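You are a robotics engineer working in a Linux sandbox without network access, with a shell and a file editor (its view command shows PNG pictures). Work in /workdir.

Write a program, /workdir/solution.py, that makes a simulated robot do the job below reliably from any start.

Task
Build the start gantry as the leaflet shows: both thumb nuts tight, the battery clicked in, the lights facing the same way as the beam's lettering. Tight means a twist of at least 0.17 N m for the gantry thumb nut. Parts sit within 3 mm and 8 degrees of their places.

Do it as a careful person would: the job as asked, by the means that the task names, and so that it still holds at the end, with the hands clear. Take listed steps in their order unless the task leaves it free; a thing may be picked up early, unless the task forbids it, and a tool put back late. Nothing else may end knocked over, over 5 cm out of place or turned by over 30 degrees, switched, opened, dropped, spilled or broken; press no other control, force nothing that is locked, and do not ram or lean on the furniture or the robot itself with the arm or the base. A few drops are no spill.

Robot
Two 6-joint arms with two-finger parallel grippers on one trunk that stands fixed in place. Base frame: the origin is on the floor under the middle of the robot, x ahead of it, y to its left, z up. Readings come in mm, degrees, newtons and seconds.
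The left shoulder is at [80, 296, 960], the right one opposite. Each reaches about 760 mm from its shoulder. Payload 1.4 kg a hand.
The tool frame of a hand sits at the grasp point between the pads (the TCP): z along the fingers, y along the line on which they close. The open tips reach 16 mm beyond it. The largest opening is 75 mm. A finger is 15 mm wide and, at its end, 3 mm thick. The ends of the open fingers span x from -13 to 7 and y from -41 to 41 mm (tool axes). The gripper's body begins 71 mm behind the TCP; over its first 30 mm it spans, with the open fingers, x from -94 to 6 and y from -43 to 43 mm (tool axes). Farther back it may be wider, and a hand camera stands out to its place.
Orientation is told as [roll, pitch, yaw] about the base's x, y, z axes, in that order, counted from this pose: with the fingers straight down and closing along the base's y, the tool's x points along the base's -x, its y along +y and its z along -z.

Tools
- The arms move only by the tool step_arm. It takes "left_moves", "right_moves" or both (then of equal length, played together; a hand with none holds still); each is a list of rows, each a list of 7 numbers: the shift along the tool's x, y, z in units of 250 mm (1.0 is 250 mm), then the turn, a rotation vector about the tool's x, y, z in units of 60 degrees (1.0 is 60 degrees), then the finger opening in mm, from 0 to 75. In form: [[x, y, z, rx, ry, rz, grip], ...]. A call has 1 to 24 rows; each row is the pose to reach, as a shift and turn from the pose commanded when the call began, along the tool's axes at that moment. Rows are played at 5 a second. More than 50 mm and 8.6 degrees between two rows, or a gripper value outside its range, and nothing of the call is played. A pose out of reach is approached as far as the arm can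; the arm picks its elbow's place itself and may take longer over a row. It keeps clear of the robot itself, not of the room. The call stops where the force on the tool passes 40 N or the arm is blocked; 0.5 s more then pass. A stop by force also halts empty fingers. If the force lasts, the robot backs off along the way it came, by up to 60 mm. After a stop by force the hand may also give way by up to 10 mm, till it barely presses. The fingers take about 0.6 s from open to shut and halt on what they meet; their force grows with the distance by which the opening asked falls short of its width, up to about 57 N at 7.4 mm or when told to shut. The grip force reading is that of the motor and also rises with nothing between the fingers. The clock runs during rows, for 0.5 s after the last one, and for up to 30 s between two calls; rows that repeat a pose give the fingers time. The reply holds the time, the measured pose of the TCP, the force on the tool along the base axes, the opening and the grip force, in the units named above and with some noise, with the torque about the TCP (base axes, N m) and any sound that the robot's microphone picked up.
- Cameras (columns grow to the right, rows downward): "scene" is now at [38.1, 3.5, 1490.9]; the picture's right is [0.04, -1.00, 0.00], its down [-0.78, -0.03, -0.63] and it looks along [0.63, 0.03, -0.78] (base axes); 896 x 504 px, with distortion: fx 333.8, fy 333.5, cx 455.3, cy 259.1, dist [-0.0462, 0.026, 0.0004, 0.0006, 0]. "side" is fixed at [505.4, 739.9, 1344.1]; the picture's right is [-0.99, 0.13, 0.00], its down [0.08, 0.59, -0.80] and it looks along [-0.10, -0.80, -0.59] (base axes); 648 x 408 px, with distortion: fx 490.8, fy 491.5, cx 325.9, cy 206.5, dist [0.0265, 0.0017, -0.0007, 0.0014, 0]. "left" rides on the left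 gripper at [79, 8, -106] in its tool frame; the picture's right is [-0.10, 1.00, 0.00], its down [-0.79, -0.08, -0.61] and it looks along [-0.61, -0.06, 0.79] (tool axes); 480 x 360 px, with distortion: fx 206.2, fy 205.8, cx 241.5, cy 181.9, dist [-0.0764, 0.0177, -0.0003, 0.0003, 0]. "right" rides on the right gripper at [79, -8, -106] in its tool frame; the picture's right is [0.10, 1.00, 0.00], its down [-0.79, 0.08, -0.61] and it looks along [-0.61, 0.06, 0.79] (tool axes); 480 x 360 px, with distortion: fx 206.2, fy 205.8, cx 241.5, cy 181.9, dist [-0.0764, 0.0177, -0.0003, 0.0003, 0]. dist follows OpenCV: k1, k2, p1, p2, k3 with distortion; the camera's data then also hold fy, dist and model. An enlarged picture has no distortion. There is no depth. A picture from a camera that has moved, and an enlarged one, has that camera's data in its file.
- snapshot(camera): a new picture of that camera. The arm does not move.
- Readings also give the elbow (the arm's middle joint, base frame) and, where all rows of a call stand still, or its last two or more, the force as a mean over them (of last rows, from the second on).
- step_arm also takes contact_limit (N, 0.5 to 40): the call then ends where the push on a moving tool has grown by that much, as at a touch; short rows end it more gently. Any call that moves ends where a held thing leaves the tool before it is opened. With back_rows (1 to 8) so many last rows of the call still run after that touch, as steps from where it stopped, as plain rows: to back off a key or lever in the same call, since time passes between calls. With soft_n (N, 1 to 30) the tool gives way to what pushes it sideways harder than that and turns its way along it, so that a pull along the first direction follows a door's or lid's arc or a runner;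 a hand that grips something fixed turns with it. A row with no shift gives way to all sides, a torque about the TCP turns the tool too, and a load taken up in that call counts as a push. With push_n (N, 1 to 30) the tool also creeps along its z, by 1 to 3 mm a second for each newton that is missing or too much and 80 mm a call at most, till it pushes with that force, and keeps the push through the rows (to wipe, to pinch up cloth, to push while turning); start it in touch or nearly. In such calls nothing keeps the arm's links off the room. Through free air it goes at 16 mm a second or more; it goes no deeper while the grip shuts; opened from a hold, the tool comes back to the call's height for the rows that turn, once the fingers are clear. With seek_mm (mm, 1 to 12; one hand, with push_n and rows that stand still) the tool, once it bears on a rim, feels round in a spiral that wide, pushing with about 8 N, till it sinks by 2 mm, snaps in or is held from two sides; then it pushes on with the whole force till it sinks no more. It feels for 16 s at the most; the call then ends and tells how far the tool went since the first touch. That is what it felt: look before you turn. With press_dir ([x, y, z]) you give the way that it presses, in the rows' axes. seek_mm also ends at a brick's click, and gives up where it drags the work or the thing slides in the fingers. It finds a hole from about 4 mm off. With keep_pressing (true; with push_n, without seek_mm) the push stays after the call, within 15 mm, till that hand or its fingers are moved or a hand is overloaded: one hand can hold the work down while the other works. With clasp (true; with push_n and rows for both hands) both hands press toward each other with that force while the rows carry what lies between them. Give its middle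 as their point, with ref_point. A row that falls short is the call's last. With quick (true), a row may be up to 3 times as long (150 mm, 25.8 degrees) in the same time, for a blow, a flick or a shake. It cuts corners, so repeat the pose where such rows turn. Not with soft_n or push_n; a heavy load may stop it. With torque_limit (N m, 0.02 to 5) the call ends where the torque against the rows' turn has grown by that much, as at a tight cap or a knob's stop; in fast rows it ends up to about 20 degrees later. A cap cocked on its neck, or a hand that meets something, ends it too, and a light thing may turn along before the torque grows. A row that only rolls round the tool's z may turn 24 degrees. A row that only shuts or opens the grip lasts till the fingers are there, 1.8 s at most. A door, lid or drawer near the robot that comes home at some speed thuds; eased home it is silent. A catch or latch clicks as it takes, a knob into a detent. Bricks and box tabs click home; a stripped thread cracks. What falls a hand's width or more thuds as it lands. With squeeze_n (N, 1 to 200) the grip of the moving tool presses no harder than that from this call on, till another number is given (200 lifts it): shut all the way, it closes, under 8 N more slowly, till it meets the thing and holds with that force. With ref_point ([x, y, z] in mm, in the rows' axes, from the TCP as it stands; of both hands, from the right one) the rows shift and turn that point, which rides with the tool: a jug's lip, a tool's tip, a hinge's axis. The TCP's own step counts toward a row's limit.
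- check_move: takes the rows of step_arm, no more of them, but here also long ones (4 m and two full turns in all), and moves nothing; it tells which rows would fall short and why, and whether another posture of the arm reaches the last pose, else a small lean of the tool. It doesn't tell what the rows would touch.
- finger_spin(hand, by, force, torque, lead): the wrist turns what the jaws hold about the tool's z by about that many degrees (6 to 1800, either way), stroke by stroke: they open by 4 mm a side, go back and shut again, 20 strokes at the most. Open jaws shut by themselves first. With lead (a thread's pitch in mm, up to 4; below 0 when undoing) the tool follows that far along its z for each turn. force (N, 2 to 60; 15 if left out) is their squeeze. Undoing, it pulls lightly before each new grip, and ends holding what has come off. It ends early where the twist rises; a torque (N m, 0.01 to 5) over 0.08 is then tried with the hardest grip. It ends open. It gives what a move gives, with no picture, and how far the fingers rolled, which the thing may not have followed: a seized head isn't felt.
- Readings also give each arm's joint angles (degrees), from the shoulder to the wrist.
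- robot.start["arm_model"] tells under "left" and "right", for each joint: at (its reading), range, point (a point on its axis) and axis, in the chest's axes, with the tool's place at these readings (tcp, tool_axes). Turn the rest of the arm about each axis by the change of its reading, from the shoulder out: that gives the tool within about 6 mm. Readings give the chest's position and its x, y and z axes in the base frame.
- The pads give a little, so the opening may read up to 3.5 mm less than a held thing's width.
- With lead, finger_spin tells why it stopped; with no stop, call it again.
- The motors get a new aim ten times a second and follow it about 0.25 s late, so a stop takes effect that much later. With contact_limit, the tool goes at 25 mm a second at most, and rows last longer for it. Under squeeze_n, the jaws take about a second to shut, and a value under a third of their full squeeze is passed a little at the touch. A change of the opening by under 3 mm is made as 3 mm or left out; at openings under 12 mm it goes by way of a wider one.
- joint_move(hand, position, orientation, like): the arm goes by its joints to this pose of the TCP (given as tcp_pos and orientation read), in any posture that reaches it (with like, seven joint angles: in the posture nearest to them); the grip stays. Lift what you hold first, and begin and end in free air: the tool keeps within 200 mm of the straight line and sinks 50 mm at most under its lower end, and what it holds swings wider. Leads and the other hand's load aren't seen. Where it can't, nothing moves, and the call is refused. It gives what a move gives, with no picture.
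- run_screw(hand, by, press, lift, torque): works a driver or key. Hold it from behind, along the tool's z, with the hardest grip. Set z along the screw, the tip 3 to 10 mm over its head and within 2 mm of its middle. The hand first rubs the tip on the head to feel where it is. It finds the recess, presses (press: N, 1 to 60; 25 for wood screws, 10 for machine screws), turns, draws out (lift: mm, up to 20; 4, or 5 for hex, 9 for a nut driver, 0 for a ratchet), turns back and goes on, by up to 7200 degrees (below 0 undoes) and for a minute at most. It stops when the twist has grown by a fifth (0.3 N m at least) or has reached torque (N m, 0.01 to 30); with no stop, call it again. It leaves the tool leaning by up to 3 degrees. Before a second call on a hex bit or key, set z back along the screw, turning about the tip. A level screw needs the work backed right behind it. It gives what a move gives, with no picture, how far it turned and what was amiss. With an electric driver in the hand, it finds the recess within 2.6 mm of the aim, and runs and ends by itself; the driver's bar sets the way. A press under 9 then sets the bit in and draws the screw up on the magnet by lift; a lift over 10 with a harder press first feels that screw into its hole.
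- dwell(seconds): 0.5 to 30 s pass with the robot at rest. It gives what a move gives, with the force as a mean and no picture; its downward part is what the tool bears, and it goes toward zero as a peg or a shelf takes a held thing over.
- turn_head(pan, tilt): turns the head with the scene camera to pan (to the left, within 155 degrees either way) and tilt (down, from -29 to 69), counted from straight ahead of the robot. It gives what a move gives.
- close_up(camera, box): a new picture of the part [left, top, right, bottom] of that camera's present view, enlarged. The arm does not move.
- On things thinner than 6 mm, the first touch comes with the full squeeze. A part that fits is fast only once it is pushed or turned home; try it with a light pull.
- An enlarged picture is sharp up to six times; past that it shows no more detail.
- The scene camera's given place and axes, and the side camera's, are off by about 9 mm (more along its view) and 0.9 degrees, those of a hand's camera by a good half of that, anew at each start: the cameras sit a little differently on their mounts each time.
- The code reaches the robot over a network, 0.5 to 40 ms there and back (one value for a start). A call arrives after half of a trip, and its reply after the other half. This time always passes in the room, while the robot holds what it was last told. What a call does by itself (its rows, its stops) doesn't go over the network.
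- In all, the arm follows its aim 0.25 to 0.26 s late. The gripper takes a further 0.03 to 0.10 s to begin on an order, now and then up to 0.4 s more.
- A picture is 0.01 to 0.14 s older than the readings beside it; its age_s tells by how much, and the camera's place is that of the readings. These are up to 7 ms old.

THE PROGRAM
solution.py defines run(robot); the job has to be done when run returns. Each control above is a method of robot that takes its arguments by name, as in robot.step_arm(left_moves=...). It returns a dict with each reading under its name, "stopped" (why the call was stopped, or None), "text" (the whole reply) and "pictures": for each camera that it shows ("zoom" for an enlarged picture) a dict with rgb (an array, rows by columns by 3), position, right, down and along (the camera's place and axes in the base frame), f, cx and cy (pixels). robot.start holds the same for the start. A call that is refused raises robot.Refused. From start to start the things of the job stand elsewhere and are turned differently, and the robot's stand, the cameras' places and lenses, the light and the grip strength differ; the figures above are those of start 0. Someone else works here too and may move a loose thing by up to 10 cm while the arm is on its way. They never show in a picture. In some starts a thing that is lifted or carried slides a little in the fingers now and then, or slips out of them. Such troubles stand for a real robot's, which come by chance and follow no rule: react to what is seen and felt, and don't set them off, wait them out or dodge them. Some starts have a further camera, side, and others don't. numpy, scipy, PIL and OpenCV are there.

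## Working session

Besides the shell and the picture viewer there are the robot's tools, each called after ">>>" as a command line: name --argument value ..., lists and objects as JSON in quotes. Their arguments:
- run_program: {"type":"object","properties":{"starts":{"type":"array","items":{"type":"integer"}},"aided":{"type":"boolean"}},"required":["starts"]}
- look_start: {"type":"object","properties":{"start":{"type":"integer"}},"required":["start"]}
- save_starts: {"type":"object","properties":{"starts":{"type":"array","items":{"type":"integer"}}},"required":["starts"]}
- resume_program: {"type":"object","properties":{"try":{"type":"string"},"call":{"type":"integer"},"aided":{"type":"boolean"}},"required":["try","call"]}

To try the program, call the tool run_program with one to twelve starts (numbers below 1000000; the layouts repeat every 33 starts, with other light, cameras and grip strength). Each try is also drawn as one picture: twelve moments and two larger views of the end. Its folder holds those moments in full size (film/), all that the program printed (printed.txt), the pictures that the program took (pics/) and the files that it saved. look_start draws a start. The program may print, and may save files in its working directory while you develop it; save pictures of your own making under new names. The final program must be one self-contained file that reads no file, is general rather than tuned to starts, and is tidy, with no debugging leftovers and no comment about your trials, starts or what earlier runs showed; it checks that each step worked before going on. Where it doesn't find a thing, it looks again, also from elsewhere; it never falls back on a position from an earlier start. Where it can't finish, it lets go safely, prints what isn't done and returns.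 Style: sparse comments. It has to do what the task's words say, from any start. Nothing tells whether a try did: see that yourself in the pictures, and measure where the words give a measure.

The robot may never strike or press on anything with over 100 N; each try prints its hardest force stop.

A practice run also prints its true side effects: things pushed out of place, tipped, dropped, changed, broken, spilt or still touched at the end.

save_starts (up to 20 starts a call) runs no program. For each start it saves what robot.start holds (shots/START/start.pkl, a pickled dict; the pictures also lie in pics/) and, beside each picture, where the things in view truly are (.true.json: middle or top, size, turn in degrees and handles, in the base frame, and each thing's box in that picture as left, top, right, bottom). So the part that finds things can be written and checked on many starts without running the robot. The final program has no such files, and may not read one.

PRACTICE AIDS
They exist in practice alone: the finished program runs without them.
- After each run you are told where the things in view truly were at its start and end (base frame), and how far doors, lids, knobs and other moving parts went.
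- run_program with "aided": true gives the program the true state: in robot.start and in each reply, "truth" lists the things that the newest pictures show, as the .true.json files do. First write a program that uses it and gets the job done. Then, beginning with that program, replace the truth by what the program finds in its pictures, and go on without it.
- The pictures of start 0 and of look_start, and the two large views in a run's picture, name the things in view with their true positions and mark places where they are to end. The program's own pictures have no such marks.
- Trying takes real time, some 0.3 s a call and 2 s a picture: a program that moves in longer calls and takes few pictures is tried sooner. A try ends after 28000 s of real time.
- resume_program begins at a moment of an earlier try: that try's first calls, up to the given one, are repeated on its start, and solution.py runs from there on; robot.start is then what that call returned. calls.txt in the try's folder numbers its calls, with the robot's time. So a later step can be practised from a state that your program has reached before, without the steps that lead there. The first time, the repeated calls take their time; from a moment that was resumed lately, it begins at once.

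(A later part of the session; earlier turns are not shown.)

```bash
cd /workdir && sed -n 420,657p src/i_build.py
```

```text
    def enter(self, hand, name, S, cameras, leeway):
        """Lowers a part into its mouth, and rubs it about if it bears on the rim. Returns whether it is in."""
        arm, inside, tip = self.arms[hand], self.seats[name].inside, self.belief.local[name][:3, 3]
        arm.sink(12, tip)
        if self.offset(name, S)[2] > self.seats[name].entry + 1:
            arm.sink(12, tip)
        self.note(f'sunk {self.offset(name, S) / SC}')  #D
        if not self.within(name, S, inside):
            arm.wiggle(tip, 1.5, 4)
            self.note(f'wiggled {self.offset(name, S) / SC}')  #D
        self.jostle()
        self.watch(cameras, name, S)
        self.note(f'seen {self.offset(name, S) / SC}')  #D
        entered = self.within(name, S, inside + leeway)
        self.feel(hand, name, S, entered)
        return entered

    def feel(self, hand, name, S, entered):
        """Mends the one thing that the hand's camera judges badly, a part's distance, by what the part has met."""
        seat, off = self.seats[name], self.offset(name, S)
        if len(seat.tips) == 1 and name != 'battery' and (entered or abs(off[2] - seat.entry) < 5):
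            sight = np.r_[2 * unit(self.belief.local[name][:3, 3] - MOUNT) * (1, 0, 1), 0, 0, 0]
            self.belief.loosen(name, np.outer(sight, sight))
            felt = tf(S[:3, 3] + (seat.entry - 0.4) * EZ, turn(off[3:]) @ S[:3, :3])
            self.belief.observe(seat.parent, name, felt,
                                np.linalg.inv(variance((0.5, 0.5, 1e3) if entered else (1e3, 1e3, 0.5), 1e3)))
            self.note(f'felt {self.offset(name, S) / SC}')  #D

    def run_home(self, hand, name, S, cameras):
        """Takes a part that has entered all the way down. Returns whether it got there."""
        arm, tip = self.arms[hand], self.belief.local[name][:3, 3]
        for level in (90, 14, 0):
            if level < self.offset(name, S)[2] - 8:
                arm.line(self.tool(name, S, level), speed=8)
                self.jostle()
                self.watch(cameras, name, S)
                self.note(f'lowered {self.offset(name, S) / SC}')  #D
        for again in range(3):
            if again:
                arm.wiggle(tip, 1.5, 6)
            arm.press(8, tip)
            self.jostle()
            self.watch(cameras, name, S)
            self.note(f'pressed {self.offset(name, S) / SC}')  #D
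            if self.within(name, S, 1.8 + 0.5 * again):
                return True
        return False

    def click_in(self, hand, name, S, cameras):
        """Presses a part that stands in its socket harder and harder. Returns whether it clicked home."""
        arm, tip = self.arms[hand], self.belief.local[name][:3, 3]
        self.park(OTHER[hand])
        arm.heard = ''
        with contextlib.suppress(Stopped):
            for force in range(9, 37, 3):
                arm.press(force, tip)
                self.note(f'pressed {force} {self.offset(name, S) / SC} {arm.reply[hand + "_contact_force"]}')  #D
                if 'snap' in arm.heard or 'click' in arm.heard:
                    self.fast.add(name)
                    break
        arm.relax()
        self.jostle()
        return name in self.fast or (self.watch(cameras, name, S) and self.within(name, S, 1.5))

    def lead_in(self, hand, name, S, cameras):
        """Tries till a part is home, a little more aside each time; draws it out again if it will not go."""
        arm, finish = self.arms[hand], self.click_in if name == 'battery' else self.run_home
        try:
            for attempt in range(5):
                self.line_up(hand, name, S, cameras, rz(2.4 * attempt) @ EX * 0.3 * attempt * (attempt > 1))
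                if self.enter(hand, name, S, cameras, 0.35 * attempt) and finish(hand, name, S, cameras):
                    return
                arm.relax()
                arm.regain()
            raise Trouble(f'the {name} did not go in')
        except Trouble:
            arm.line(raised(arm.pose, max(self.seats[name].entry + 12 - self.offset(name, S)[2], 5)), speed=8)
            raise

    def insert(self, name, hand, S):
        arm, seat = self.arms[hand], self.seats[name]
        self.park(OTHER[hand])
        self.travel(hand, arm.path([self.tool(name, S, seat.entry + 20)])[0])
        self.check_hold(hand, name)
        self.look(hand, seat.parent)
        cameras = self.post_witness(hand, name, S)
        self.placed[name] = S
        self.lead_in(hand, name, S, cameras)
        arm.relax()
        self.jostle()
        self.release(hand, name, seat.parent)
        if not self.sits(name, cameras):
            raise Trouble(f'the {name} does not sit in its place')

    def onlookers(self, name, cameras):
        """Cameras that may show a part: these, the head's, and then the hands' from one place after another."""
        yield cameras
        yield [SCENE]
        for hand in sorted(SIDE, key=lambda hand: -SIDE[hand] * self.pose(name)[1, 3]):
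            self.park(OTHER[hand])
            for q in self.viewpoints(hand, self.eyes.corners(name).mean(0), 220, 25, (0.3, 0.9))[:9:4]:
                self.travel(hand, q)
                yield [hand + ' camera']

    def sits(self, name, cameras=()):
        """Looks whether a part sits where it was last placed; one that was made fast need not be made out."""
        seat, S, sightings = self.seats[name], self.placed[name], 0
        self.belief.put(name, seat.parent, S, variance((1, 1, 2), (2, 2, 3)))
        self.eyes.known += [name] * (name not in self.eyes.known)
        for cameras in self.onlookers(name, cameras):
            if self.watch(cameras, name, S):
                self.note(f'seated {cameras} {self.offset(name, S) / SC}')  #D
                if self.within(name, S, 2.5) and np.linalg.norm(self.offset(name, S)[3:5]) < 6 * RAD:
                    self.belief.put(name, seat.parent, S, seat.play)
                    return True
                sightings += 1
                if sightings == 3:
                    break
        if sightings:
            self.fast.discard(name)
            del self.placed[name]
        elif name not in self.fast:
            self.lose(name)
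        return name in self.fast

    # ------------------------------------------------------------ making parts fast

    def stroke(self, hand, name):
        """The joint angles of the longest clockwise stroke round a nut, and the grasp that begins it."""
        N = tf(self.pose(name)[:3, 3])
        angles = np.arange(360, -361, -7.8) * RAD
        tools = np.array([N @ tf(R=rz(a)) @ NUT_GRASP for a in angles])
        path = self.arms[hand].solve(tools)
        good = room(path) > 0.5
        good[good] = self.worlds(self.layout(name))[hand].clearance(path[good], NUT_WIDTH + OPENING) > -2 if good.any() else []
        runs = [list(run) for ok, run in itertools.groupby(range(len(path)), lambda k: good[k]) if ok]
        run = max(runs, key=len, default=[])
        return tools[run], path[run]

    def tighten(self, hand, name):
        """Twists a nut harder and harder in a firm grip. Returns whether it stood the torque."""
        arm, turned, torques = self.arms[hand], 0.0, [0.0]
        self.shut(hand, name, NUT_WIDTH)
        for k in range(40):
            turned += arm.twist(min(0.42 + 0.015 * k, 0.8), 3)
            torques.append(arm.reply[hand + '_moment'][2])
            if min(torques[-2:]) > NUT_TORQUE or turned > (50 if max(torques) > 0.15 else 12):
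                break
        self.note(f'twists {np.array(torques)} turned {turned:.1f}')  #D
        arm.relax()
        return min(torques[-2:]) > NUT_TORQUE

    def screw(self, name):
        """Runs a nut down stroke by stroke, in a light grip that would slip at the seat, and then tightens it."""
        hand = max(SIDE, key=lambda hand: len(self.stroke(hand, name)[0]))
        arm, cameras = self.arms[hand], [hand + ' camera']
        S = tf(np.r_[self.placed[name][:2, 3], NUT_SEAT])
        tools, path = self.stroke(hand, name)
        self.note(f'== screw {name} {hand} stroke {7.8 * len(path)}')  #D
        if len(path) < 6:
            raise Trouble(f'no hand can turn the {name}')
        self.park(OTHER[hand])
        self.approach(hand, name, inv(self.pose(name)) @ tools[2], NUT_WIDTH + OPENING)
        stalled = False
        for _ in range(4000 // len(path) // 7):
            tools, path = self.stroke(hand, name)
            arm.settle(tools[0], across=1.5, up=1.2, tilt=3, yaw=25, tries=2)
            if stalled and self.tighten(hand, name):
                break
            self.shut(hand, name, NUT_WIDTH, 14)
            commands, way = arm.commands(self.stroke(hand, name)[1][1 + 4 * stalled:], -3)
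            try:
                arm.send(commands[:-1], way, torque_limit=0.1)
                stalled = np.linalg.norm(gap(arm.pose, tools[-1])[:2]) > 5
            except Stopped as e:
                self.note(f'stopped {e}'[:70])  #D
                stalled = True
            self.note(f'stroke off {gap(arm.pose, tools[-1]) / SC} lag {(ik(hand, arm.aim) - arm.read)[5] / RAD:.1f} m {arm.reply[hand + "_moment"][2]}')  #D
            arm.fingers(NUT_WIDTH + OPENING)
            self.jostle()
            self.belief.loosen(name, variance((0.1, 0.1, 0.7), (0.2, 0.2, 0)))
            self.wind_back(hand, name)
            self.watch(cameras, name, S)
            self.placed[name] = raised(S, self.offset(name, S)[2])
            stalled |= self.offset(name, S)[2] < -0.3
            self.note(f'   nut {self.offset(name, S)[:3]} base {self.pose("base")[:2, 3]} {heading(self.pose("base")) / RAD:.1f}')  #D
        else:
            raise Trouble(f'the {name} did not come tight')
        arm.fingers(NUT_WIDTH + OPENING)
        self.jostle()
        self.withdraw(hand)
        self.placed[name] = S
        self.fast.add(name)
        if not self.sits(name, cameras):
            raise Trouble(f'the {name} is fast, but not down on the beam')

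    def wind_back(self, hand, name):
        arm, path = self.arms[hand], self.stroke(hand, name)[1]
        arm.follow(path[max(np.linalg.norm(path - arm.q, axis=1).argmin() - 1, 0)::-1], 48)

    # ------------------------------------------------------------ the whole job

    def step(self, name):
        """Does what is left to do with a part."""
        self.done.discard(name)
        self.free_hands(name)
        if name in self.placed and (name not in self.eyes.known or self.belief.parent[name] == self.seats[name].parent):
            self.sits(name)
        if not self.at_home(name):
            self.mount(name)
        if name.startswith('nut'):
            self.screw(name)
        self.done.add(name)

    def stand_down(self):
        self.free_hands()
        for hand in SIDE:
            self.park(hand)

    def build(self):
        self.persist(self.get_ready)
        self.persist(self.make_room)
        for name in self.seats:
            self.persist(self.step, name)
        self.persist(self.stand_down)
        for name in [name for name, seat in self.seats.items() if seat.parent == 'beam']:
            self.persist(self.step, name)


def run(robot):
    builder = Builder(robot)
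    for phase in (builder.build, lambda: builder.persist(builder.stand_down)):
        try:
            phase()
        except Trouble as trouble:
            print(f'Could not go on: {trouble}.')
    left = [name for name in builder.seats if name not in builder.done]
    print(f'Not done: {", ".join(left)}.' if left else 'The gantry is built.')
```

```bash
cd /workdir && cat src/g_plan.py
```

```text
# ---------------------------------------------------------------- room to move

FINGER = np.array([(16, -4.65, 2.7), (2.4, -16.9, 5.15), (-11, -29.7, 7.6), (-45, -56, 21.7), (-62, -80, 25)])
BODY = np.array([(-44, 0, z, 33) for z in (-110, -140, -170)] + [(90, 0, -118, 24), (60, 0, -125, 14), (35, 0, -128, 14),
                                                                  (10, 0, -130, 14)], float)
LIMBS = ((1, (0, 0, 264), 50), (2, (80, 0, 50), 45), (2, (160, 0, 60), 42), (3, (0, 0, 0), 45), (3, (35, 0, 55), 38),
         (3, (74, 0, 20), 38), (3, (74, 0, 68), 36))


@functools.lru_cache(32)
def hand_balls(width):
    """Balls that fill the hand, as x, y, z and radius in the tool's frame; the fingers' come first."""
    balls = []
    for z, n in ((14.6, 3), (8.5, 3), (2.4, 4), (-4, 4), (-11, 4), (-21, 4), (-32, 4), (-45, 3)):
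        back, thick = (np.interp(z, FINGER[::-1, 0], FINGER[::-1, k]) for k in (1, 2))
        balls += [(x, side * (width + thick) / 2, z, thick / 2) for side in (1, -1)
                  for x in np.linspace(back + thick / 2, 6.5 - thick / 2, n)]
    half = max(43, width / 2 + 25) - 16
    balls += [(x, y, -81, 20) for x in np.linspace(-76, -11, 4) for y in np.linspace(-half, half, 4)]
    return np.vstack([balls, BODY])


FINGER_BALLS = 58


def arm_balls(hand, q, width, load=np.zeros((0, 4))):
    """The middles and radii of the balls that fill an arm and its load, for one set of joint angles or for many."""
    frames, own = links(hand, q), np.vstack([hand_balls(round(width)), load])
    P = own[:, :3] @ frames[6][..., :3, :3].swapaxes(-1, -2) + frames[6][..., None, :3, 3]
    limbs = np.stack([frames[j][..., :3, :3] @ np.array(p, float) + frames[j][..., :3, 3] for j, p, _ in LIMBS], -2)
    return np.concatenate([P, limbs], -2), np.r_[own[:, 3], [r for _, _, r in LIMBS]]


class Balls:
    """An arm without its fingers, as something that hides things."""

    def __init__(self, hand, q, width):
        P, radii = (a[FINGER_BALLS:] for a in arm_balls(hand, q, width))
        self.P, self.radii = P, radii + 6
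        self.centre = (P.min(0) + P.max(0)) / 2
        self.reach = np.linalg.norm(P - self.centre, axis=1).max() + 50

    def hides(self, points, eye):
        rays, d = points - eye, self.P - eye
        lengths = (rays ** 2).sum(1)[:, None]
        along = rays @ d.T
        t = np.clip(along / lengths, 0, 1)
        return ((d ** 2).sum(1) - 2 * t * along + t * t * lengths < self.radii ** 2).any(1)


ROBOT_BLOCKS = [(tf((-75, 0, 446)), np.array([225, 400, 447.0])), (tf((-20, 0, 1250)), np.array([90, 110, 360.0]))]


def block_distance(P, T, half):
    d = abs((P - T[:3, 3]) @ T[:3, :3]) - half
    d, inside = np.maximum(d, 0), np.minimum(np.maximum(np.maximum(d[..., 0], d[..., 1]), d[..., 2]), 0)
    return np.sqrt(np.einsum('...i,...i', d, d)) + inside


def shape_balls(shape, T):
    """Balls that hold a shape's blocks, in the frame in which it has the pose T."""
    balls = []
    for B, half in shape.blocks:
        pitch = max(np.sort(half)[1], 6) if np.sort(half)[0] > 4 else 6
        counts = np.maximum(np.round(half / pitch), 1).astype(int)
        cells = itertools.product(*(((np.arange(n) + 0.5) / n * 2 - 1) * h for n, h in zip(counts, half)))
        balls += [np.r_[apply(T @ B, p), 0.8 * np.linalg.norm(half / counts)] for p in cells]
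    return np.array(balls)


class World:
    """What one arm has to keep clear of, in the robot's frame."""

    def __init__(self, eyes, hand, layout, other_q=None):
        belief, other = eyes.belief, eyes.arms[OTHER[hand]]
        self.hand, self.back = hand, inv(belief.pose('robot'))
        self.table = self.back @ belief.pose('table')
        self.other = [np.concatenate([a[:FINGER_BALLS:3], a[FINGER_BALLS:]])
                      for a in arm_balls(other.hand, other.q if other_q is None else other_q, other.width)]
        self.things = []
        for name, T in layout:
            shape, T = eyes.shape(name), self.back @ T
            corners = apply(T, shape.corners)
            self.things.append((corners.min(0), corners.max(0), 5 * (name == 'leaflet'),
                                [(T @ B, half) for B, half in shape.blocks]))

    def clearance(self, q, width, load=np.zeros((0, 4)), enough=25):
        """For each set of joint angles, the millimetres to spare; the fingers need least and may go near the table."""
        P, radii = arm_balls(self.hand, q, width, load)
        radii = radii + np.r_[[0] * FINGER_BALLS, [4] * (len(radii) - FINGER_BALLS - len(LIMBS) - len(load)),
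                              [0] * len(load), [8] * len(LIMBS)]
        x, y, z = np.moveaxis((P - self.table[:3, 3]) @ self.table[:3, :3], -1, 0)
        z = z - radii
        z[:, :FINGER_BALLS] = np.minimum(5 * z[:, :FINGER_BALLS] - 6, z[:, :FINGER_BALLS] + 6)
        spare = np.minimum(np.minimum(np.minimum(-x, y) - radii - 5, z), enough).ravel()
        P, radii = P.reshape(-1, 3), np.tile(radii, len(q))
        x, y, z, span = *P.T, radii + enough
        robot = [((-300, -400, 0), (150, 400, 1600), 8, ROBOT_BLOCKS)]
        for lo, hi, margin, blocks in self.things + robot:
            near = np.nonzero((z - span < hi[2]) & (x - span < hi[0]) & (x + span > lo[0]) & (y - span < hi[1])
                              & (y + span > lo[1]))[0]
            for T, half in blocks if len(near) else ():
                spare[near] = np.minimum(spare[near], block_distance(P[near], T, half) - radii[near] - margin)
        Q, sizes = self.other
        near = np.nonzero((y - span < Q[:, 1].max() + 70) & (y + span > Q[:, 1].min() - 70))[0]
        if len(near):
            spare[near] = np.minimum(spare[near], (cdist(P[near], Q) - sizes).min(1) - radii[near] - 20)
        return spare.reshape(len(q), -1).min(1)

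    def cost(self, poses, width, rise=30, firm=False, rough=False, slack=0):
        """What it costs to shut the fingers at each pose, to back out of it and to rise from it; infinite if it can't.

        In a firm pose the wrist can bear a hard push down. A rough answer goes by the joints alone."""
        poses = self.back @ poses
        cost, left = np.zeros(len(poses)), np.nonzero(poses[:, 2, 2] < 0.3)[0]
        moves = [(0, 0), (40, 0), (0, rise), (20, 0), (0, rise / 3), (0, rise * 2 / 3)]
        joints, spare, angles = np.full(len(poses), 99.0), np.full(len(poses), 12.0), []
        for back, up in moves[:1 if rough else 6 if rise > 50 else 4]:
            angles.append(np.zeros((len(poses), 6)))
            angles[-1][left] = ik(self.hand, backed_off(raised(poses[left], up), back))
            joints[left] = np.minimum(joints[left], room(angles[-1][left]) - 5 * rough + min(slack, 3))
            left = left[joints[left] > 2.5]
        if firm:
            cost[left] = wrist_lever(self.hand, angles[0][left]) / (60 + 6 * slack)
            left = left[cost[left] < 1]
        for q, opening in [(q, width) for q in angles] + [(angles[0], max(width - OPENING, 1))] if not rough else ():
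            if len(left):
                spare[left] = np.minimum(spare[left], self.clearance(q[left], opening, enough=12) + slack)
                left = left[spare[left] > 0.8]
        total = np.full(len(poses), np.inf)
        total[left] = cost[left] + 5 / (joints[left] - 1) + 3 / spare[left] + 0.5 * (1 + poses[left, 2, 2])
        return total

    def route(self, start, end, width, load=np.zeros((0, 4))):
        """Joint angles to pass on a clear way between two postures; a narrow way only where there is no wide one."""
        for margin in (20, 11, 5):
            path = self.explore(start, end, width, load, margin)
            if path:
                return path
        raise Trouble(f'no clear way was found for the {self.hand} arm')

    def explore(self, start, end, width, load, margin):
        ends = self.clearance(np.array([start, end]), width, load)
        places = fk(self.hand, np.array([start, end]))[:, :3, 3]

        def shortfall(q):
            away = cdist(fk(self.hand, q)[:, :3, 3], places) + 60 * cdist(q, [start, end])
            needed = (ends - 1.5 - 0.1 * abs(ends) + 0.007 * margin * away).min(1)
            return np.minimum(needed, margin) - self.clearance(q, width, load)

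        def length(a, b):
            return abs(b - a) @ JOINT_ARMS

        def clear(a, b):
            return shortfall(np.linspace(a, b, 3 + int(length(a, b) / 22))[1:]).max() <= 0

        def exits(q):
            T = fk(self.hand, q)
            vias = ik(self.hand, np.array([raised(backed_off(T, back), up) for back, up in EXITS]))
            return [[q]] + [[q, via] for via in vias[room(vias) > 0] if clear(q, via)]

        if clear(start, end):
            return [end]
        trees = [exits(start), exits(end)]
        for a, b in sorted(itertools.product(*trees), key=lambda pair: len(pair[0]) + len(pair[1]))[1:]:
            if clear(a[-1], b[-1]):
                return a[1:] + b[::-1]
        random = np.random.default_rng(margin)
        for spread in np.geomspace(0.12, 0.9, 14):
            share = random.uniform(-0.1, 1.1, (40, 1)).clip(0, 1)
            vias = start + share * (end - start) + spread * (random.normal(size=(40, 6)) * (0.5, 0.5, 0.6, 1, 0.7, 0.8)
                                                             - (0, 0.5, 0.3, -0.6, 0, 0))
            vias = vias[room(vias) > 1]
            vias = vias[shortfall(vias) <= -2] if len(vias) else vias
            for via in sorted(vias, key=lambda via: length(start, via) + length(via, end))[:10]:
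                joined = []
                for tree in trees:
                    nearest = sorted(tree[1:], key=lambda path: length(path[-1], via))[:2]
                    path = next((path for path in tree[:1] + nearest if clear(path[-1], via)), None)
                    if path:
                        joined.append(path)
                        tree.append(path + [via])
                if len(joined) == 2:
                    return joined[0][1:] + [via] + joined[1][::-1]
        return None


EXITS = ((0, 50), (50, 0), (40, 40), (0, 110))
JOINT_ARMS = np.array([450, 450, 400, 250, 170, 110.0])


# ---------------------------------------------------------------- grasps

OPENING = 14
ANGLES = [quarter + angle for quarter in range(0, 360, 90) for angle in (0, 15, 30, 38, 45, 52, 60, 75)]
TIPS = np.array([(6.5, 0, 16), (-4.65, 0, 16), (-16.9, 0, 2.4)])
PAD = np.array([(x, 0, z) for z in np.arange(-13, 16, 2.0) for x in np.arange(-29.5, 6, 2.0)
                if x > np.interp(z, FINGER[::-1, 0], FINGER[::-1, 1])])


class Grasps:
    """The ways to pinch a thing: the tool's pose in its frame, the width between the fingers, and a cost."""

    def __init__(self, thing):
        found = []
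        for axis, low, high, points in thing.pinches:
            width, flat = high[axis] - low[axis] + 2, [k for k in range(3) if k != axis]
            low, high = np.array(low)[flat], np.array(high)[flat]

            def area(G):
                on = apply(G, PAD)[:, flat]
                return 4 * np.clip(np.minimum(on - low, high - on).min(1) / 2 + 0.5, 0, 1).sum()

            signs = (1,) if thing.twins[:, axis, axis].min() < -0.99 else (1, -1)
            for sign, angle in itertools.product(signs, ANGLES):
                y, z = sign * np.eye(3)[axis], -np.eye(3)[flat[1]]
                R = np.c_[np.cross(y, z), y, z] @ ry(angle * RAD)
                poses = [backed_off(tf(point, R), depth) @ tf((max(0, 2.5 - 0.3 * depth), 0, 0))
                         for point in points for depth in (11, 7, 2, -5)]
                if not points and R[2, 2] < 0.1:
                    floor = 2.3 - (TIPS @ R.T)[:, 2].min()
                    poses = [max((tf((x, 0, floor), R) for x in range(-14, 15)), key=lambda G: area(G) - G[:3, 2] @ G[:3, 3])]
                found += [(G, width, 90 / min(area(G), 320)) for G in poses
                          if area(G) >= 45 + 15 * bool(points) and self.fits(thing.shape, G, width)]
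        self.poses, self.widths, self.costs = (np.array(a) for a in zip(*found))

    @staticmethod
    def fits(shape, G, width):
        for opening, back, least in ((0, 0, -0.5), (OPENING, 0, 2), (OPENING, 15, 2), (OPENING, 30, 2)):
            balls = hand_balls(round(width + opening))
            P = apply(backed_off(G, back), balls[:, :3])
            radii = balls[:, 3] + 4 * (np.arange(len(balls)) >= FINGER_BALLS)
            if min((block_distance(P, T, half) - radii).min() for T, half in shape.blocks) < least:
                return False
        return True

    def table(self, world, poses, only=None, **needs):
        """The cost of each grasp on the thing at each of these poses."""
        cost = np.full((len(poses), len(self.poses)), np.inf)
        for width in np.unique(self.widths):
            which = np.nonzero((self.widths == width) & (True if only is None else only))[0]
            tools = (np.array(poses)[:, None] @ self.poses[which]).reshape(-1, 4, 4)
            cost[:, which] = world.cost(tools, width + OPENING, **needs).reshape(len(poses), -1)
        return cost

    def shun(self, G, cost):
        """Makes the grasps that are turned like this one dearer."""
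        self.costs = self.costs + cost * ((self.poses[:, :3, :3] * G[:3, :3]).sum((1, 2)) > 2.85)

    def above_table(self, T):
        """Which grasps keep the hand above the table."""
        balls = hand_balls(40)
        tools, radii = T @ self.poses, balls[:, 3] + 3.5 * (np.arange(len(balls)) >= FINGER_BALLS)
        return (tools[:, 2, :3] @ balls[:, :3].T + tools[:, 2, 3:] - radii).min(1) > TABLE + 1.3


def on_beam(T):
    return T[2, 3] > TABLE + TOWER


def plan(worlds, thing, grasps, start, goals, needs, rests, now=None):
    """The first move that leads to a goal: hand, grasp, the twin that it takes, and where to put the thing down first.

    `rests` gives the poses in which it may be put down, by tilt. With the worlds as they are `now`, a first move is
    made in those, and has to end on the table."""
    twins = start @ thing.twins
    picks = {hand: grasps.table(world, twins) + grasps.costs for hand, world in (now or worlds).items()}
    first = np.array([picks[hand].min(0) for hand in worlds])
    last = np.array([grasps.table(world, goals, **needs).min(0) for world in worlds.values()])
    if not (np.isfinite(first).any() and np.isfinite(last).any()):
        return None

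    def move(cost, stop):
        h, g = np.unravel_index(cost.argmin(), cost.shape)
        hand = list(worlds)[h]
        return Move(hand, g, thing.twins[picks[hand][:, g].argmin()], stop, cost.min())

    best = move(first + last + (np.inf if now else 0), None)
    if best.cost < first.min() + last.min() + REGRASP:
        return best
    stops, extra, costs = [], [], []
    for poses, tippy in rests():
        twins = poses[:, None] @ thing.twins
        rough = [[grasps.table(world, twins[:, k], only=grasps.above_table(twins[0, k]), rough=True)
                  for k in range(len(thing.twins))] for world in worlds.values()]
        stops, extra, costs = stops + list(poses), extra + list(tippy), costs + [np.min(rough, axis=1)]
    if not stops:
        return best if np.isfinite(best.cost) else None
    costs, extra, checked = np.concatenate(costs, axis=1), np.array(extra) + REGRASP, set()
    barred = np.array([np.inf if now and on_beam(T) else 0 for T in stops])
    for _ in range(250):
        onward = last
        for _ in range(3):
            then = (costs + (onward + grasps.costs)[:, None]).min((0, 2)) + extra
            onward = np.minimum(last, (costs + then[:, None]).min(1))
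        total = costs + first[:, None] + (then + barred)[:, None]
        if total.min() >= best.cost:
            break
        chain = [total.min((0, 2)).argmin()]
        for _ in range(3):
            h, g = np.unravel_index((costs[:, chain[-1]] + onward + grasps.costs).argmin(), last.shape)
            chain += [(costs[h, :, g] + then).argmin()] * int(onward[h, g] < last[h, g])
        if checked.issuperset(chain):
            return move(total[:, chain[0]], stops[chain[0]])
        for k in set(chain) - checked:
            costs[:, k] = [grasps.table(world, stops[k] @ thing.twins).min(0) for world in worlds.values()]
        checked.update(chain)
        globals().get('DBG', []).append((round(total.min(), 1), chain))  #D
    return best if np.isfinite(best.cost) else None


REGRASP = 2.0
Move = collections.namedtuple('Move', 'hand grasp twin stop cost')
```

```bash
cd /workdir && cat lg.sh mt.py; ls runs/030* -d; ./lg.sh 030 49 | cut -c1-200 | head -70
```

```text
#!/bin/bash
# lg.sh RUN START [a]: notes of a run (a = with vision lines)
f=runs/$1_start$2/log.txt; [ -f $f ] || { echo "no $f"; exit; }
if [ -z "$3" ]; then grep -v '^      f' $f; else cat $f; fi | sed -E 's/ +/ /g; s/\[ /[/g; s/([0-9]\.[0-9])[0-9]+/\1/g' | cut -c1-150
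"""mt.py RUN k1 k2 ... : montage of trace pictures, each scaled to 480 wide"""
import sys,glob,cv2,numpy as np
d='runs/%s_start%s'%tuple(sys.argv[1].split(':'))
ims=[]
for k in sys.argv[2:]:
    f=glob.glob(f'{d}/f{int(k):03d}_*')[0] if k.isdigit() else f'{d}/{k}'
    im=cv2.imread(f);s=480/im.shape[1];im=cv2.resize(im,None,fx=s,fy=s,interpolation=cv2.INTER_AREA)
    o=np.zeros((360,480,3),np.uint8);o[:im.shape[0]]=im[:360];cv2.putText(o,k[-20:],(2,354),0,.5,(0,255,255),1);ims.append(o)
c=min(len(ims),3 if len(ims)!=4 else 2)
while len(ims)%c: ims.append(np.zeros_like(ims[0]))
cv2.imwrite('v/m.png',np.vstack([np.hstack(ims[i:i+c]) for i in range(0,len(ims),c)]))
runs/030_start37
runs/030_start38
runs/030_start41
runs/030_start49
runs/030_start52
runs/030_start55
runs/030_start56
runs/030_start58
runs/030_start59
runs/030_start62
runs/030_start63
runs/030_start65
 70 [57] site [400. -30.] 95 cost 8.6 from [493.6 17.8]
 70 [57] site beam [28.2 26.5]
 70 [57] == staging beam blocking True later None right 6.1 to [380. -420. 740.]
 90 [66] width 25.7 of 26 force 53.2
 108 [77] put down at height -1.5 off [-3.5 1.6 0.1 0.3 0.7 0.0]
 112 [81] == nut 2 blocks tower 1: left 7.8 to [440. 340. 739.5]
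 130 [93] width 24.6 of 25.2 force 54.0
 140 [104] put down at height 0.7 off [-3.7 -0.6 0.9 0.0 0.8 0.0]
 144 [108] == nut 1 blocks tower 1: left 7.9 to [340. 280. 739.5]
 160 [121] width 24.6 of 25.2 force 52.9
 178 [133] put down at height 1.8 off [-3.0 -0.6 2.1 0.1 0.9 -0.0]
 182 [137] leaving tower 1 None
 212 [162] width 5.5 of 6 force 52.7
 213 [163] width 5.5 of 6 force 52.8
 214 [164] carry sag {'left': np.float64(7.4), 'right': np.float64(8.1)} weight {'left': 4.0, 'right': 4.0} off [-1.1 -0.1 -7.4 0.1 0.8 -0.0]
 216 [165] carry sag {'left': np.float64(-0.5), 'right': np.float64(1.1)} weight {'left': np.float64(6.1), 'right': np.float64(6.3)} off [1.9 -0.4 0.5
 219 [166] carry sag {'left': np.float64(-3.8), 'right': np.float64(-2.1)} weight {'left': np.float64(6.1), 'right': np.float64(6.3)} off [4.3 -1.6 3.
 221 [167] carry sag {'left': np.float64(-7.0), 'right': np.float64(-4.3)} weight {'left': np.float64(6.1), 'right': np.float64(6.3)} off [4.3 -1.6 7.
 232 [176] base off site [1.6 -1.4 -0.1 -0.0 0.2 -0.4]
 232 [176] leaving tower 1 None
 232 [177] TROUBLE no way was found to bring the tower 1 to its place
 237 [181] TROUBLE no way was found to bring the tower 1 to its place
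 240 [185] TROUBLE no way was found to bring the tower 1 to its place
 242 [189] TROUBLE no way was found to bring the tower 1 to its place
 245 [193] TROUBLE no way was found to bring the tower 1 to its place
 248 [197] TROUBLE no way was found to bring the tower 1 to its place
 251 [201] TROUBLE no way was found to bring the tower 1 to its place
```

```bash
cd /workdir && ls runs/030_start49 | head -40; ls runs/030_start49 | wc -l; cat t25.py; cat t51.py
```

```text
calls.txt
ck0000_get_ready.pkl
ck0055_make_room.pkl
ck0175_steptower1.pkl
ck0200_stand_down.pkl
f001_table.jpg
f002_leaflet.jpg
f003_base.jpg
f004_beam.jpg
f005_rack.jpg
f006_battery.jpg
f007_flag.jpg
f008_flag.jpg
f009_redlight.jpg
f010_yellowlight.jpg
f011_greenlight.jpg
f012_tower1.jpg
f013_tower2.jpg
f014_tower2.jpg
f015_tower2.jpg
f016_nut1.jpg
f017_nut2.jpg
f018_left.jpg
f019_base.jpg
f020_left.jpg
f021_base.jpg
f022_left.jpg
f023_base.jpg
f024_right.jpg
f025_base.jpg
f026_right.jpg
f027_base.jpg
f028_right.jpg
f029_base.jpg
f030_base.jpg
f031_beam.jpg
f032_beam.jpg
f033_beam.jpg
f034_beam.jpg
f035_beam.jpg
75
"""offline kinematic run of the whole job: t25.py START[:mod].. ; mod = seed for random tumbling/moving of parts"""
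from dev import *
import traceback,io,contextlib
OUT=[]
Hands.note=lambda s,t:OUT.append(t) if t.startswith(('==','TROUBLE','leaving','site','FAKE')) else None
Eyes.trace=lambda *a:None
def fake_play(orders,**o):
    for arm,(c,_) in orders.items():
        arm.belief.read[arm.hand]=np.array(c[-1]);arm.width=max(arm.grip,getattr(arm,'hw',0));arm.aim=fk(arm.hand,np.array(c[-1]));arm.robot.t+=.2*len(c)+.5
import dev;dev.play=fake_play
class V:
    def __init__(s,c): s.camera=c
Eyes.picture=lambda s,c,*a:V(c);Eyes.measure=lambda *a,**k:True
Hands.review=lambda *a:None;Hands.recognise=lambda *a:True
Arm.settle=lambda s,T,*a,**k:(s.line(T),True)[1]
Arm.sink=lambda *a:0;Arm.wiggle=lambda *a:0
Arm.regain=lambda s:None
def _press(s,*a): s.heard='snap'
Arm.press=_press
def shut(s,hand,name,width,squeeze=0):
    a=s.arms[hand];a.hw=width;a.fingers(0);a.reply={hand+'_contact_force':0}
Hands.shut=shut
_f=Arm.fingers
def fingers(s,w,**k):
    if w>0: s.hw=0
    _f(s,w)
Arm.fingers=fingers
def enter(s,hand,name,S,c,l): s.arms[hand].line(s.tool(name,S,0));return True
Builder.enter=enter;Builder.run_home=lambda *a:True
def screw(s,name):
    hand=max(SIDE,key=lambda h:len(s.stroke(h,name)[0]));tools,path=s.stroke(hand,name);s.note(f'== screw {hand} {7.8*len(path):.0f}')
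    if len(path)<6: raise Trouble('no stroke')
    s.park(OTHER[hand]);s.approach(hand,name,inv(s.pose(name))@tools[2],NUT_WIDTH+OPENING);s.withdraw(hand)
    s.placed[name]=tf(np.r_[s.placed[name][:2,3],NUT_SEAT]);s.sits(name,[hand+' camera'])
Builder.screw=screw
_sh,_shs=Hands.shove,Hands.shoves
def shove(s,name,*k):
    opts=list(_shs(s,name));srch=s.search
    def search(w):
        t=[t for t in OUT if t.startswith('== shove')][-1];e=[o[3] for o in opts if f'by {o[1]}' in t][0]
        s.belief.put(name,None,e,np.eye(6)*1e-6);s.eyes.known.append(name);srch(w)
    s.search=search
    try: return _sh(s,name,*k)
    finally: del s.search
Hands.shove=shove
_sb=Builder.set_base_down
def sb(s,holds): _sb(s,holds)
Arm.strain=lambda *a,**k:np.zeros(6)
_cmd=Arm.commands
Arm.commands=lambda s,p,f=0:_cmd(s,p)
START=pickle.load(open('shots/0/start.pkl','rb'))
class R: start=START;Refused=KeyError;t=0
def layout(s):
    f=f'v/layout{s}.pkl'
    if not os.path.exists(f):
        c=pickle.load(open(sorted(glob.glob(f'runs/*_start{s}/ck*make_room*'))[-1],'rb'));b=Belief();b.__dict__.update(c['belief'])
        pickle.dump(({n:b.pose(n) for n in c['eyes']['known']},b.pose('table')),open(f,'wb'))
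    return pickle.load(open(f,'rb'))
BASE=Builder(R())
def fresh(s,mod=None):
    j=copy.copy(BASE);j.robot=R();j.belief=Belief();j.arms={h:Arm(j.robot,j.belief,h) for h in SIDE};j.eyes=Eyes(j.robot,j.belief,j.arms,j.things)
    j.seats,j.placed,j.done,j.site=all_seats(),{},set(),None;j.attempts=collections.Counter();j.fast=set();j.misses=collections.Counter();j.shoved=collections.Counter();j.grasps={n:copy.copy(g) for n,g in BASE.grasps.items()}
    for h in SIDE: j.belief.errors[h]*=0;j.belief.read[h]=PARKED[h].copy()
    j.belief.put(SCENE,'robot',tf((40,0,1490)),np.eye(6)*1e-6)
    th,table=layout(s);j.belief.put('table',None,table,np.eye(6)*1e-6)
    for n,T in th.items(): j.belief.put(n,None,T,np.eye(6)*1e-6);j.eyes.known.append(n)
    if mod is not None:
        rng=np.random.default_rng(mod*100+s)
        for n in j.seats:
            if n not in th or rng.random()<.35:
                t=j.things[n]
                for _ in range(200):
                    Rr=t.rests[rng.integers(len(t.rests))][0] if n.endswith(('light','flag')) else t.rests[0][0]
                    p=(j.pose(n)[:2,3] if n in th else np.array([450,0]))+rng.uniform(-70,70,2)
                    T=resting(t.shape,rz(rng.uniform(0,7) if n!='beam' else heading(j.pose(n))+rng.normal()*.2)@Rr,p)
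                    if j.elbow_room(n,T[None],j.layout(n))[0]>12: break
                j.belief.put(n,None,T,np.eye(6)*1e-6);n in j.eyes.known or j.eyes.known.append(n)
    return j
def short(t):
    import re
    t=re.sub(r'(\d)\.\d+',r'\1',t.replace('== ','').replace(' light','').replace('stop None','').replace('cost ','').replace('left','L').replace('right','R').replace('tilt ','t').replace('blocking ','b').replace('False','0').replace('True','1'));return re.sub(r'\.? +',' ',t).strip()
if __name__=='__main__':
  verbose='-v' in sys.argv
  for a in [a for a in sys.argv[1:] if a!='-v']:
    s,*m=map(int,a.split(':'));j=fresh(s,*m);OUT.clear();t0=time.time();res='ok'
    _p=Builder.persist
    try:
        j.persist(j.make_room)
        for n in j.seats: j.persist(j.step,n)
        for h in SIDE: j.park(h)
    except Trouble as e: res='FAIL '+str(e)
    except Exception: res='CRASH '+traceback.format_exc()[-700:]
    tr=list(dict.fromkeys(t for t in OUT if t.startswith(('TROUBLE','leaving','== shove'))))
    print(a,res,f'picks {sum(t.startswith("==") and "screw" not in t and "click" not in t for t in OUT)} cpu {time.time()-t0:.0f}',[short(t) for t in (dict.fromkeys(OUT) if verbose else tr)],flush=True)
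import sys; sys.argv=sys.argv[:1]
src=open('t25.py').read().split("def short(t)")[0]; exec(src)
for s,name in ((24,'nut 1'),(3,'nut 2'),(0,'battery')):
    j=fresh(s); T=j.pose(name); print(s,name,T[:3,3].round())
    w=j.worlds([(n,P) for n,P in j.layout(name) if n in SCENERY])
    turns = np.array([tf(R=rz(way * RAD) @ ry(lean * RAD) @ rz(roll * RAD) @ OVER) for way in range(0, 360, 10)
                          for lean in (10, 30, 45, 55, 60, 65,70,75) for roll in range(0, 360, 15)])
    tips = turns[:, :3, :3] @ np.array([(x, y, 16) for x in (6.5, -4.65) for y in (-2.7, 2.7)]).T
    turns[:, :3, 3] = np.c_[-tips[:, :2].mean(2), -tips[:, 2].min(1)]
    c=apply(T,j.things[name].spine.mean(0)); top=j.eyes.corners(name)[:,2].max()
    for hand in SIDE:
        way=unit((c-shoulder(hand))*(1,1,0))
        for extra in (0,10,20,25,30,40):
            p=c+way*extra;p[2]=top-3
            cost=w[hand].cost(tf(p)@turns,1);k=cost.argmin()
            if np.isfinite(cost[k]): print(' ',hand,extra,np.isfinite(cost).sum(),cost[k].round(1),'tilt',round(math.acos(-turns[k,2,2])/RAD),'min tilt',round(math.acos(-turns[np.isfinite(cost),2,2].min())/RAD),'yaxis z',turns[k,2,1].round(2),(ik(hand,tf(p)@turns[k])/RAD).round())
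        for back in range(0,120,10):
            if np.isfinite(j.grasps[name].table(w[hand],(tf(-way*back)@T)@j.things[name].twins).min()): print('  graspable after',hand,back);break
```

View /workdir/runs/030_start49/film.png

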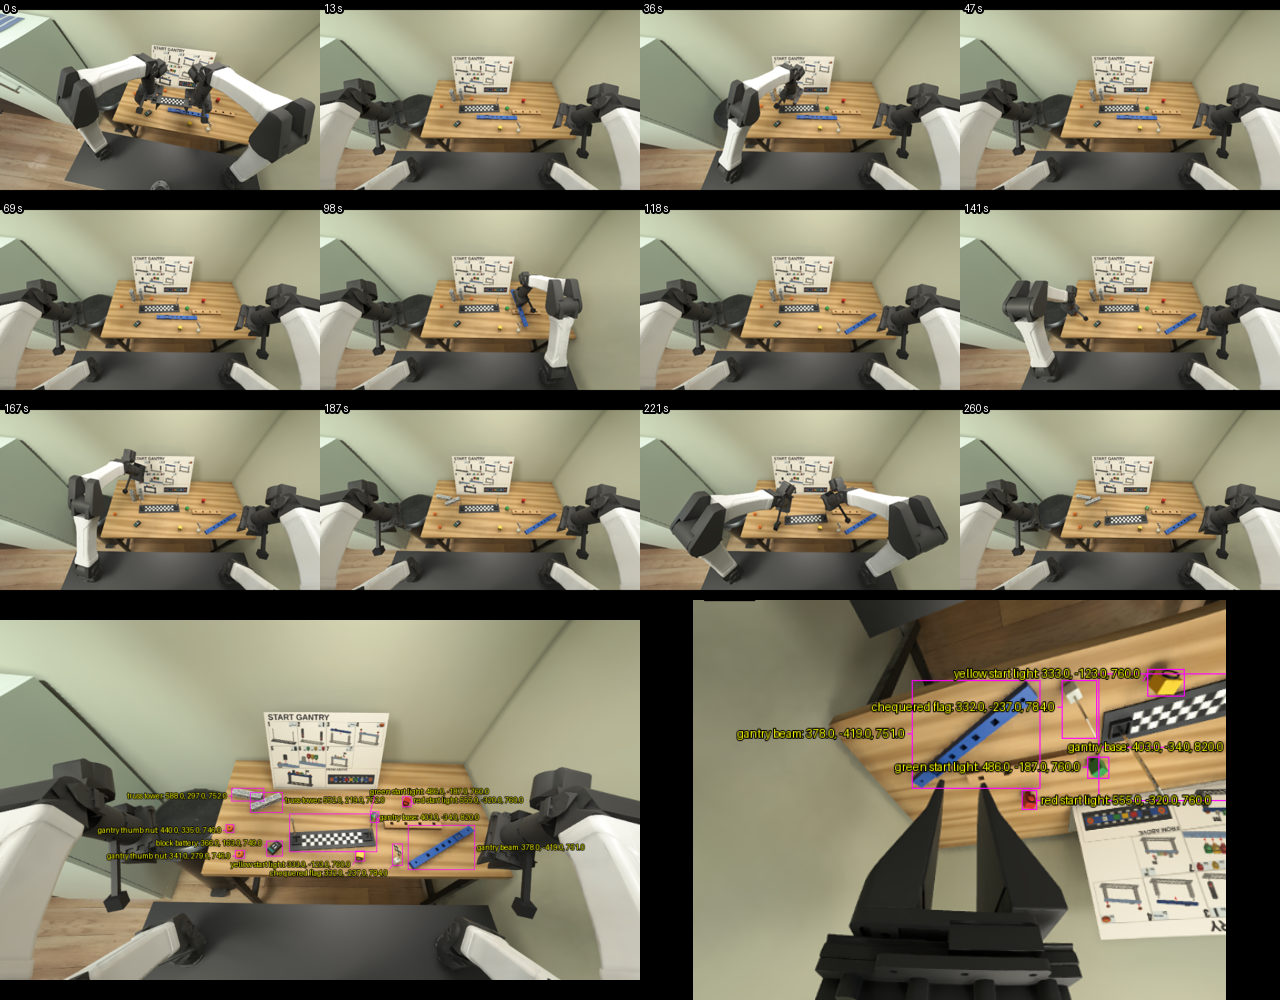

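```bash
cd /workdir && sed -n 118,140p runs/030_start49/calls.txt | cut -c1-220; ./lg.sh 030 49 a | sed -n '/nut 1 blocks/,/leaving/p'; ls runs/030_start49/film runs/030_start49 | tail -60; cat runs/030_start49/printed.txt | tail
```

```text
118 157.3 s step_arm
119 158.2 s step_arm
120 159.6 s step_arm
121 161.3 s step_arm
122 161.3 s close_up
123 167.0 s step_arm
124 171.9 s step_arm
125 172.7 s joint_move
126 172.7 s close_up
127 172.8 s close_up
128 173.1 s close_up
129 174.8 s step_arm
130 176.2 s step_arm
131 177.5 s step_arm
132 178.5 s step_arm
133 179.4 s step_arm
134 180.6 s step_arm
135 182.5 s step_arm
136 182.5 s close_up
137 187.2 s step_arm
138 187.9 s joint_move
139 187.9 s close_up
140 191.6 s step_arm
 144 [108] == nut 1 blocks tower 1: left 7.9 to [340. 280. 739.5]
 f047 111 t150 left nut 1 b0.8 c0.9 L148 [1. 0.2 -0.3 -0.5 -1.5 14. ] id
 f048 111 t150 left nut 1 b0.8 c0.9 L148 [1. 0.1 -0.4 -0.4 -0.7 -0. ]
 f049 114 t153 left nut 1 b0.8 c0.9 L142 [-0.8 -1.8 0.2 -0.3 -0.6 -2. ]
 f050 117 t155 left nut 1 b0.8 c0.8 L138 [-1. -0.6 0.2 -0.1 -0.3 -3.2]
 160 [121] width 24.6 of 25.2 force 52.9
 f051 123 t161 left nut 1 b0.7 c0.4 L136 [2.5 -1.1 -0.6 -1. -1.4 0.1]
 f052 127 t173 left nut 1 b0.8 c0.6 L134 [0.4 -1.9 -1.1 0.3 0.4 0.2]
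 f053 128 t173 left base b0.6 c0.5 L538 [-1.4 0.5 -3.1 0.5 0.1 -0. ]
 178 [133] put down at height 1.8 off [-3.0 -0.6 2.1 0.1 0.9 -0.0]
 f054 137 t182 left nut 1 b0.8 c0.9 L145 [-0.6 -0.5 0.1 -1.1 0.4 -11.1] id
 f055 137 t182 left nut 1 b0.8 c0.9 L144 [-0.5 -0.3 0.2 -0.5 0.2 -11.6]
 182 [137] leaving tower 1 None
f025_base.jpg
f026_right.jpg
f027_base.jpg
f028_right.jpg
f029_base.jpg
f030_base.jpg
f031_beam.jpg
f032_beam.jpg
f033_beam.jpg
f034_beam.jpg
f035_beam.jpg
f036_beam.jpg
f037_beam.jpg
f038_beam.jpg
f039_nut2.jpg
f040_nut2.jpg
f041_nut2.jpg
f042_nut2.jpg
f043_nut2.jpg
f044_nut2.jpg
f045_nut2.jpg
f046_nut2.jpg
f047_nut1.jpg
f048_nut1.jpg
f049_nut1.jpg
f050_nut1.jpg
f051_nut1.jpg
f052_nut1.jpg
f053_base.jpg
f054_nut1.jpg
f055_nut1.jpg
f056_base.jpg
f057_base.jpg
f058_base.jpg
f059_base.jpg
f060_base.jpg
f061_base.jpg
f062_base.jpg
f063_base.jpg
film
film.png
log.pkl
log.txt
pics
printed.txt
solution.py

runs/030_start49/film:
00_0s.png
01_13s.png
02_36s.png
03_47s.png
04_69s.png
05_98s.png
06_118s.png
07_141s.png
08_167s.png
09_187s.png
10_221s.png
11_260s.png
Could not go on: no way was found to bring the tower 1 to its place.
Not done: tower 1, tower 2, beam, nut 1, nut 2, battery, red light, green light, yellow light, flag.
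t 260 cpu 39
```

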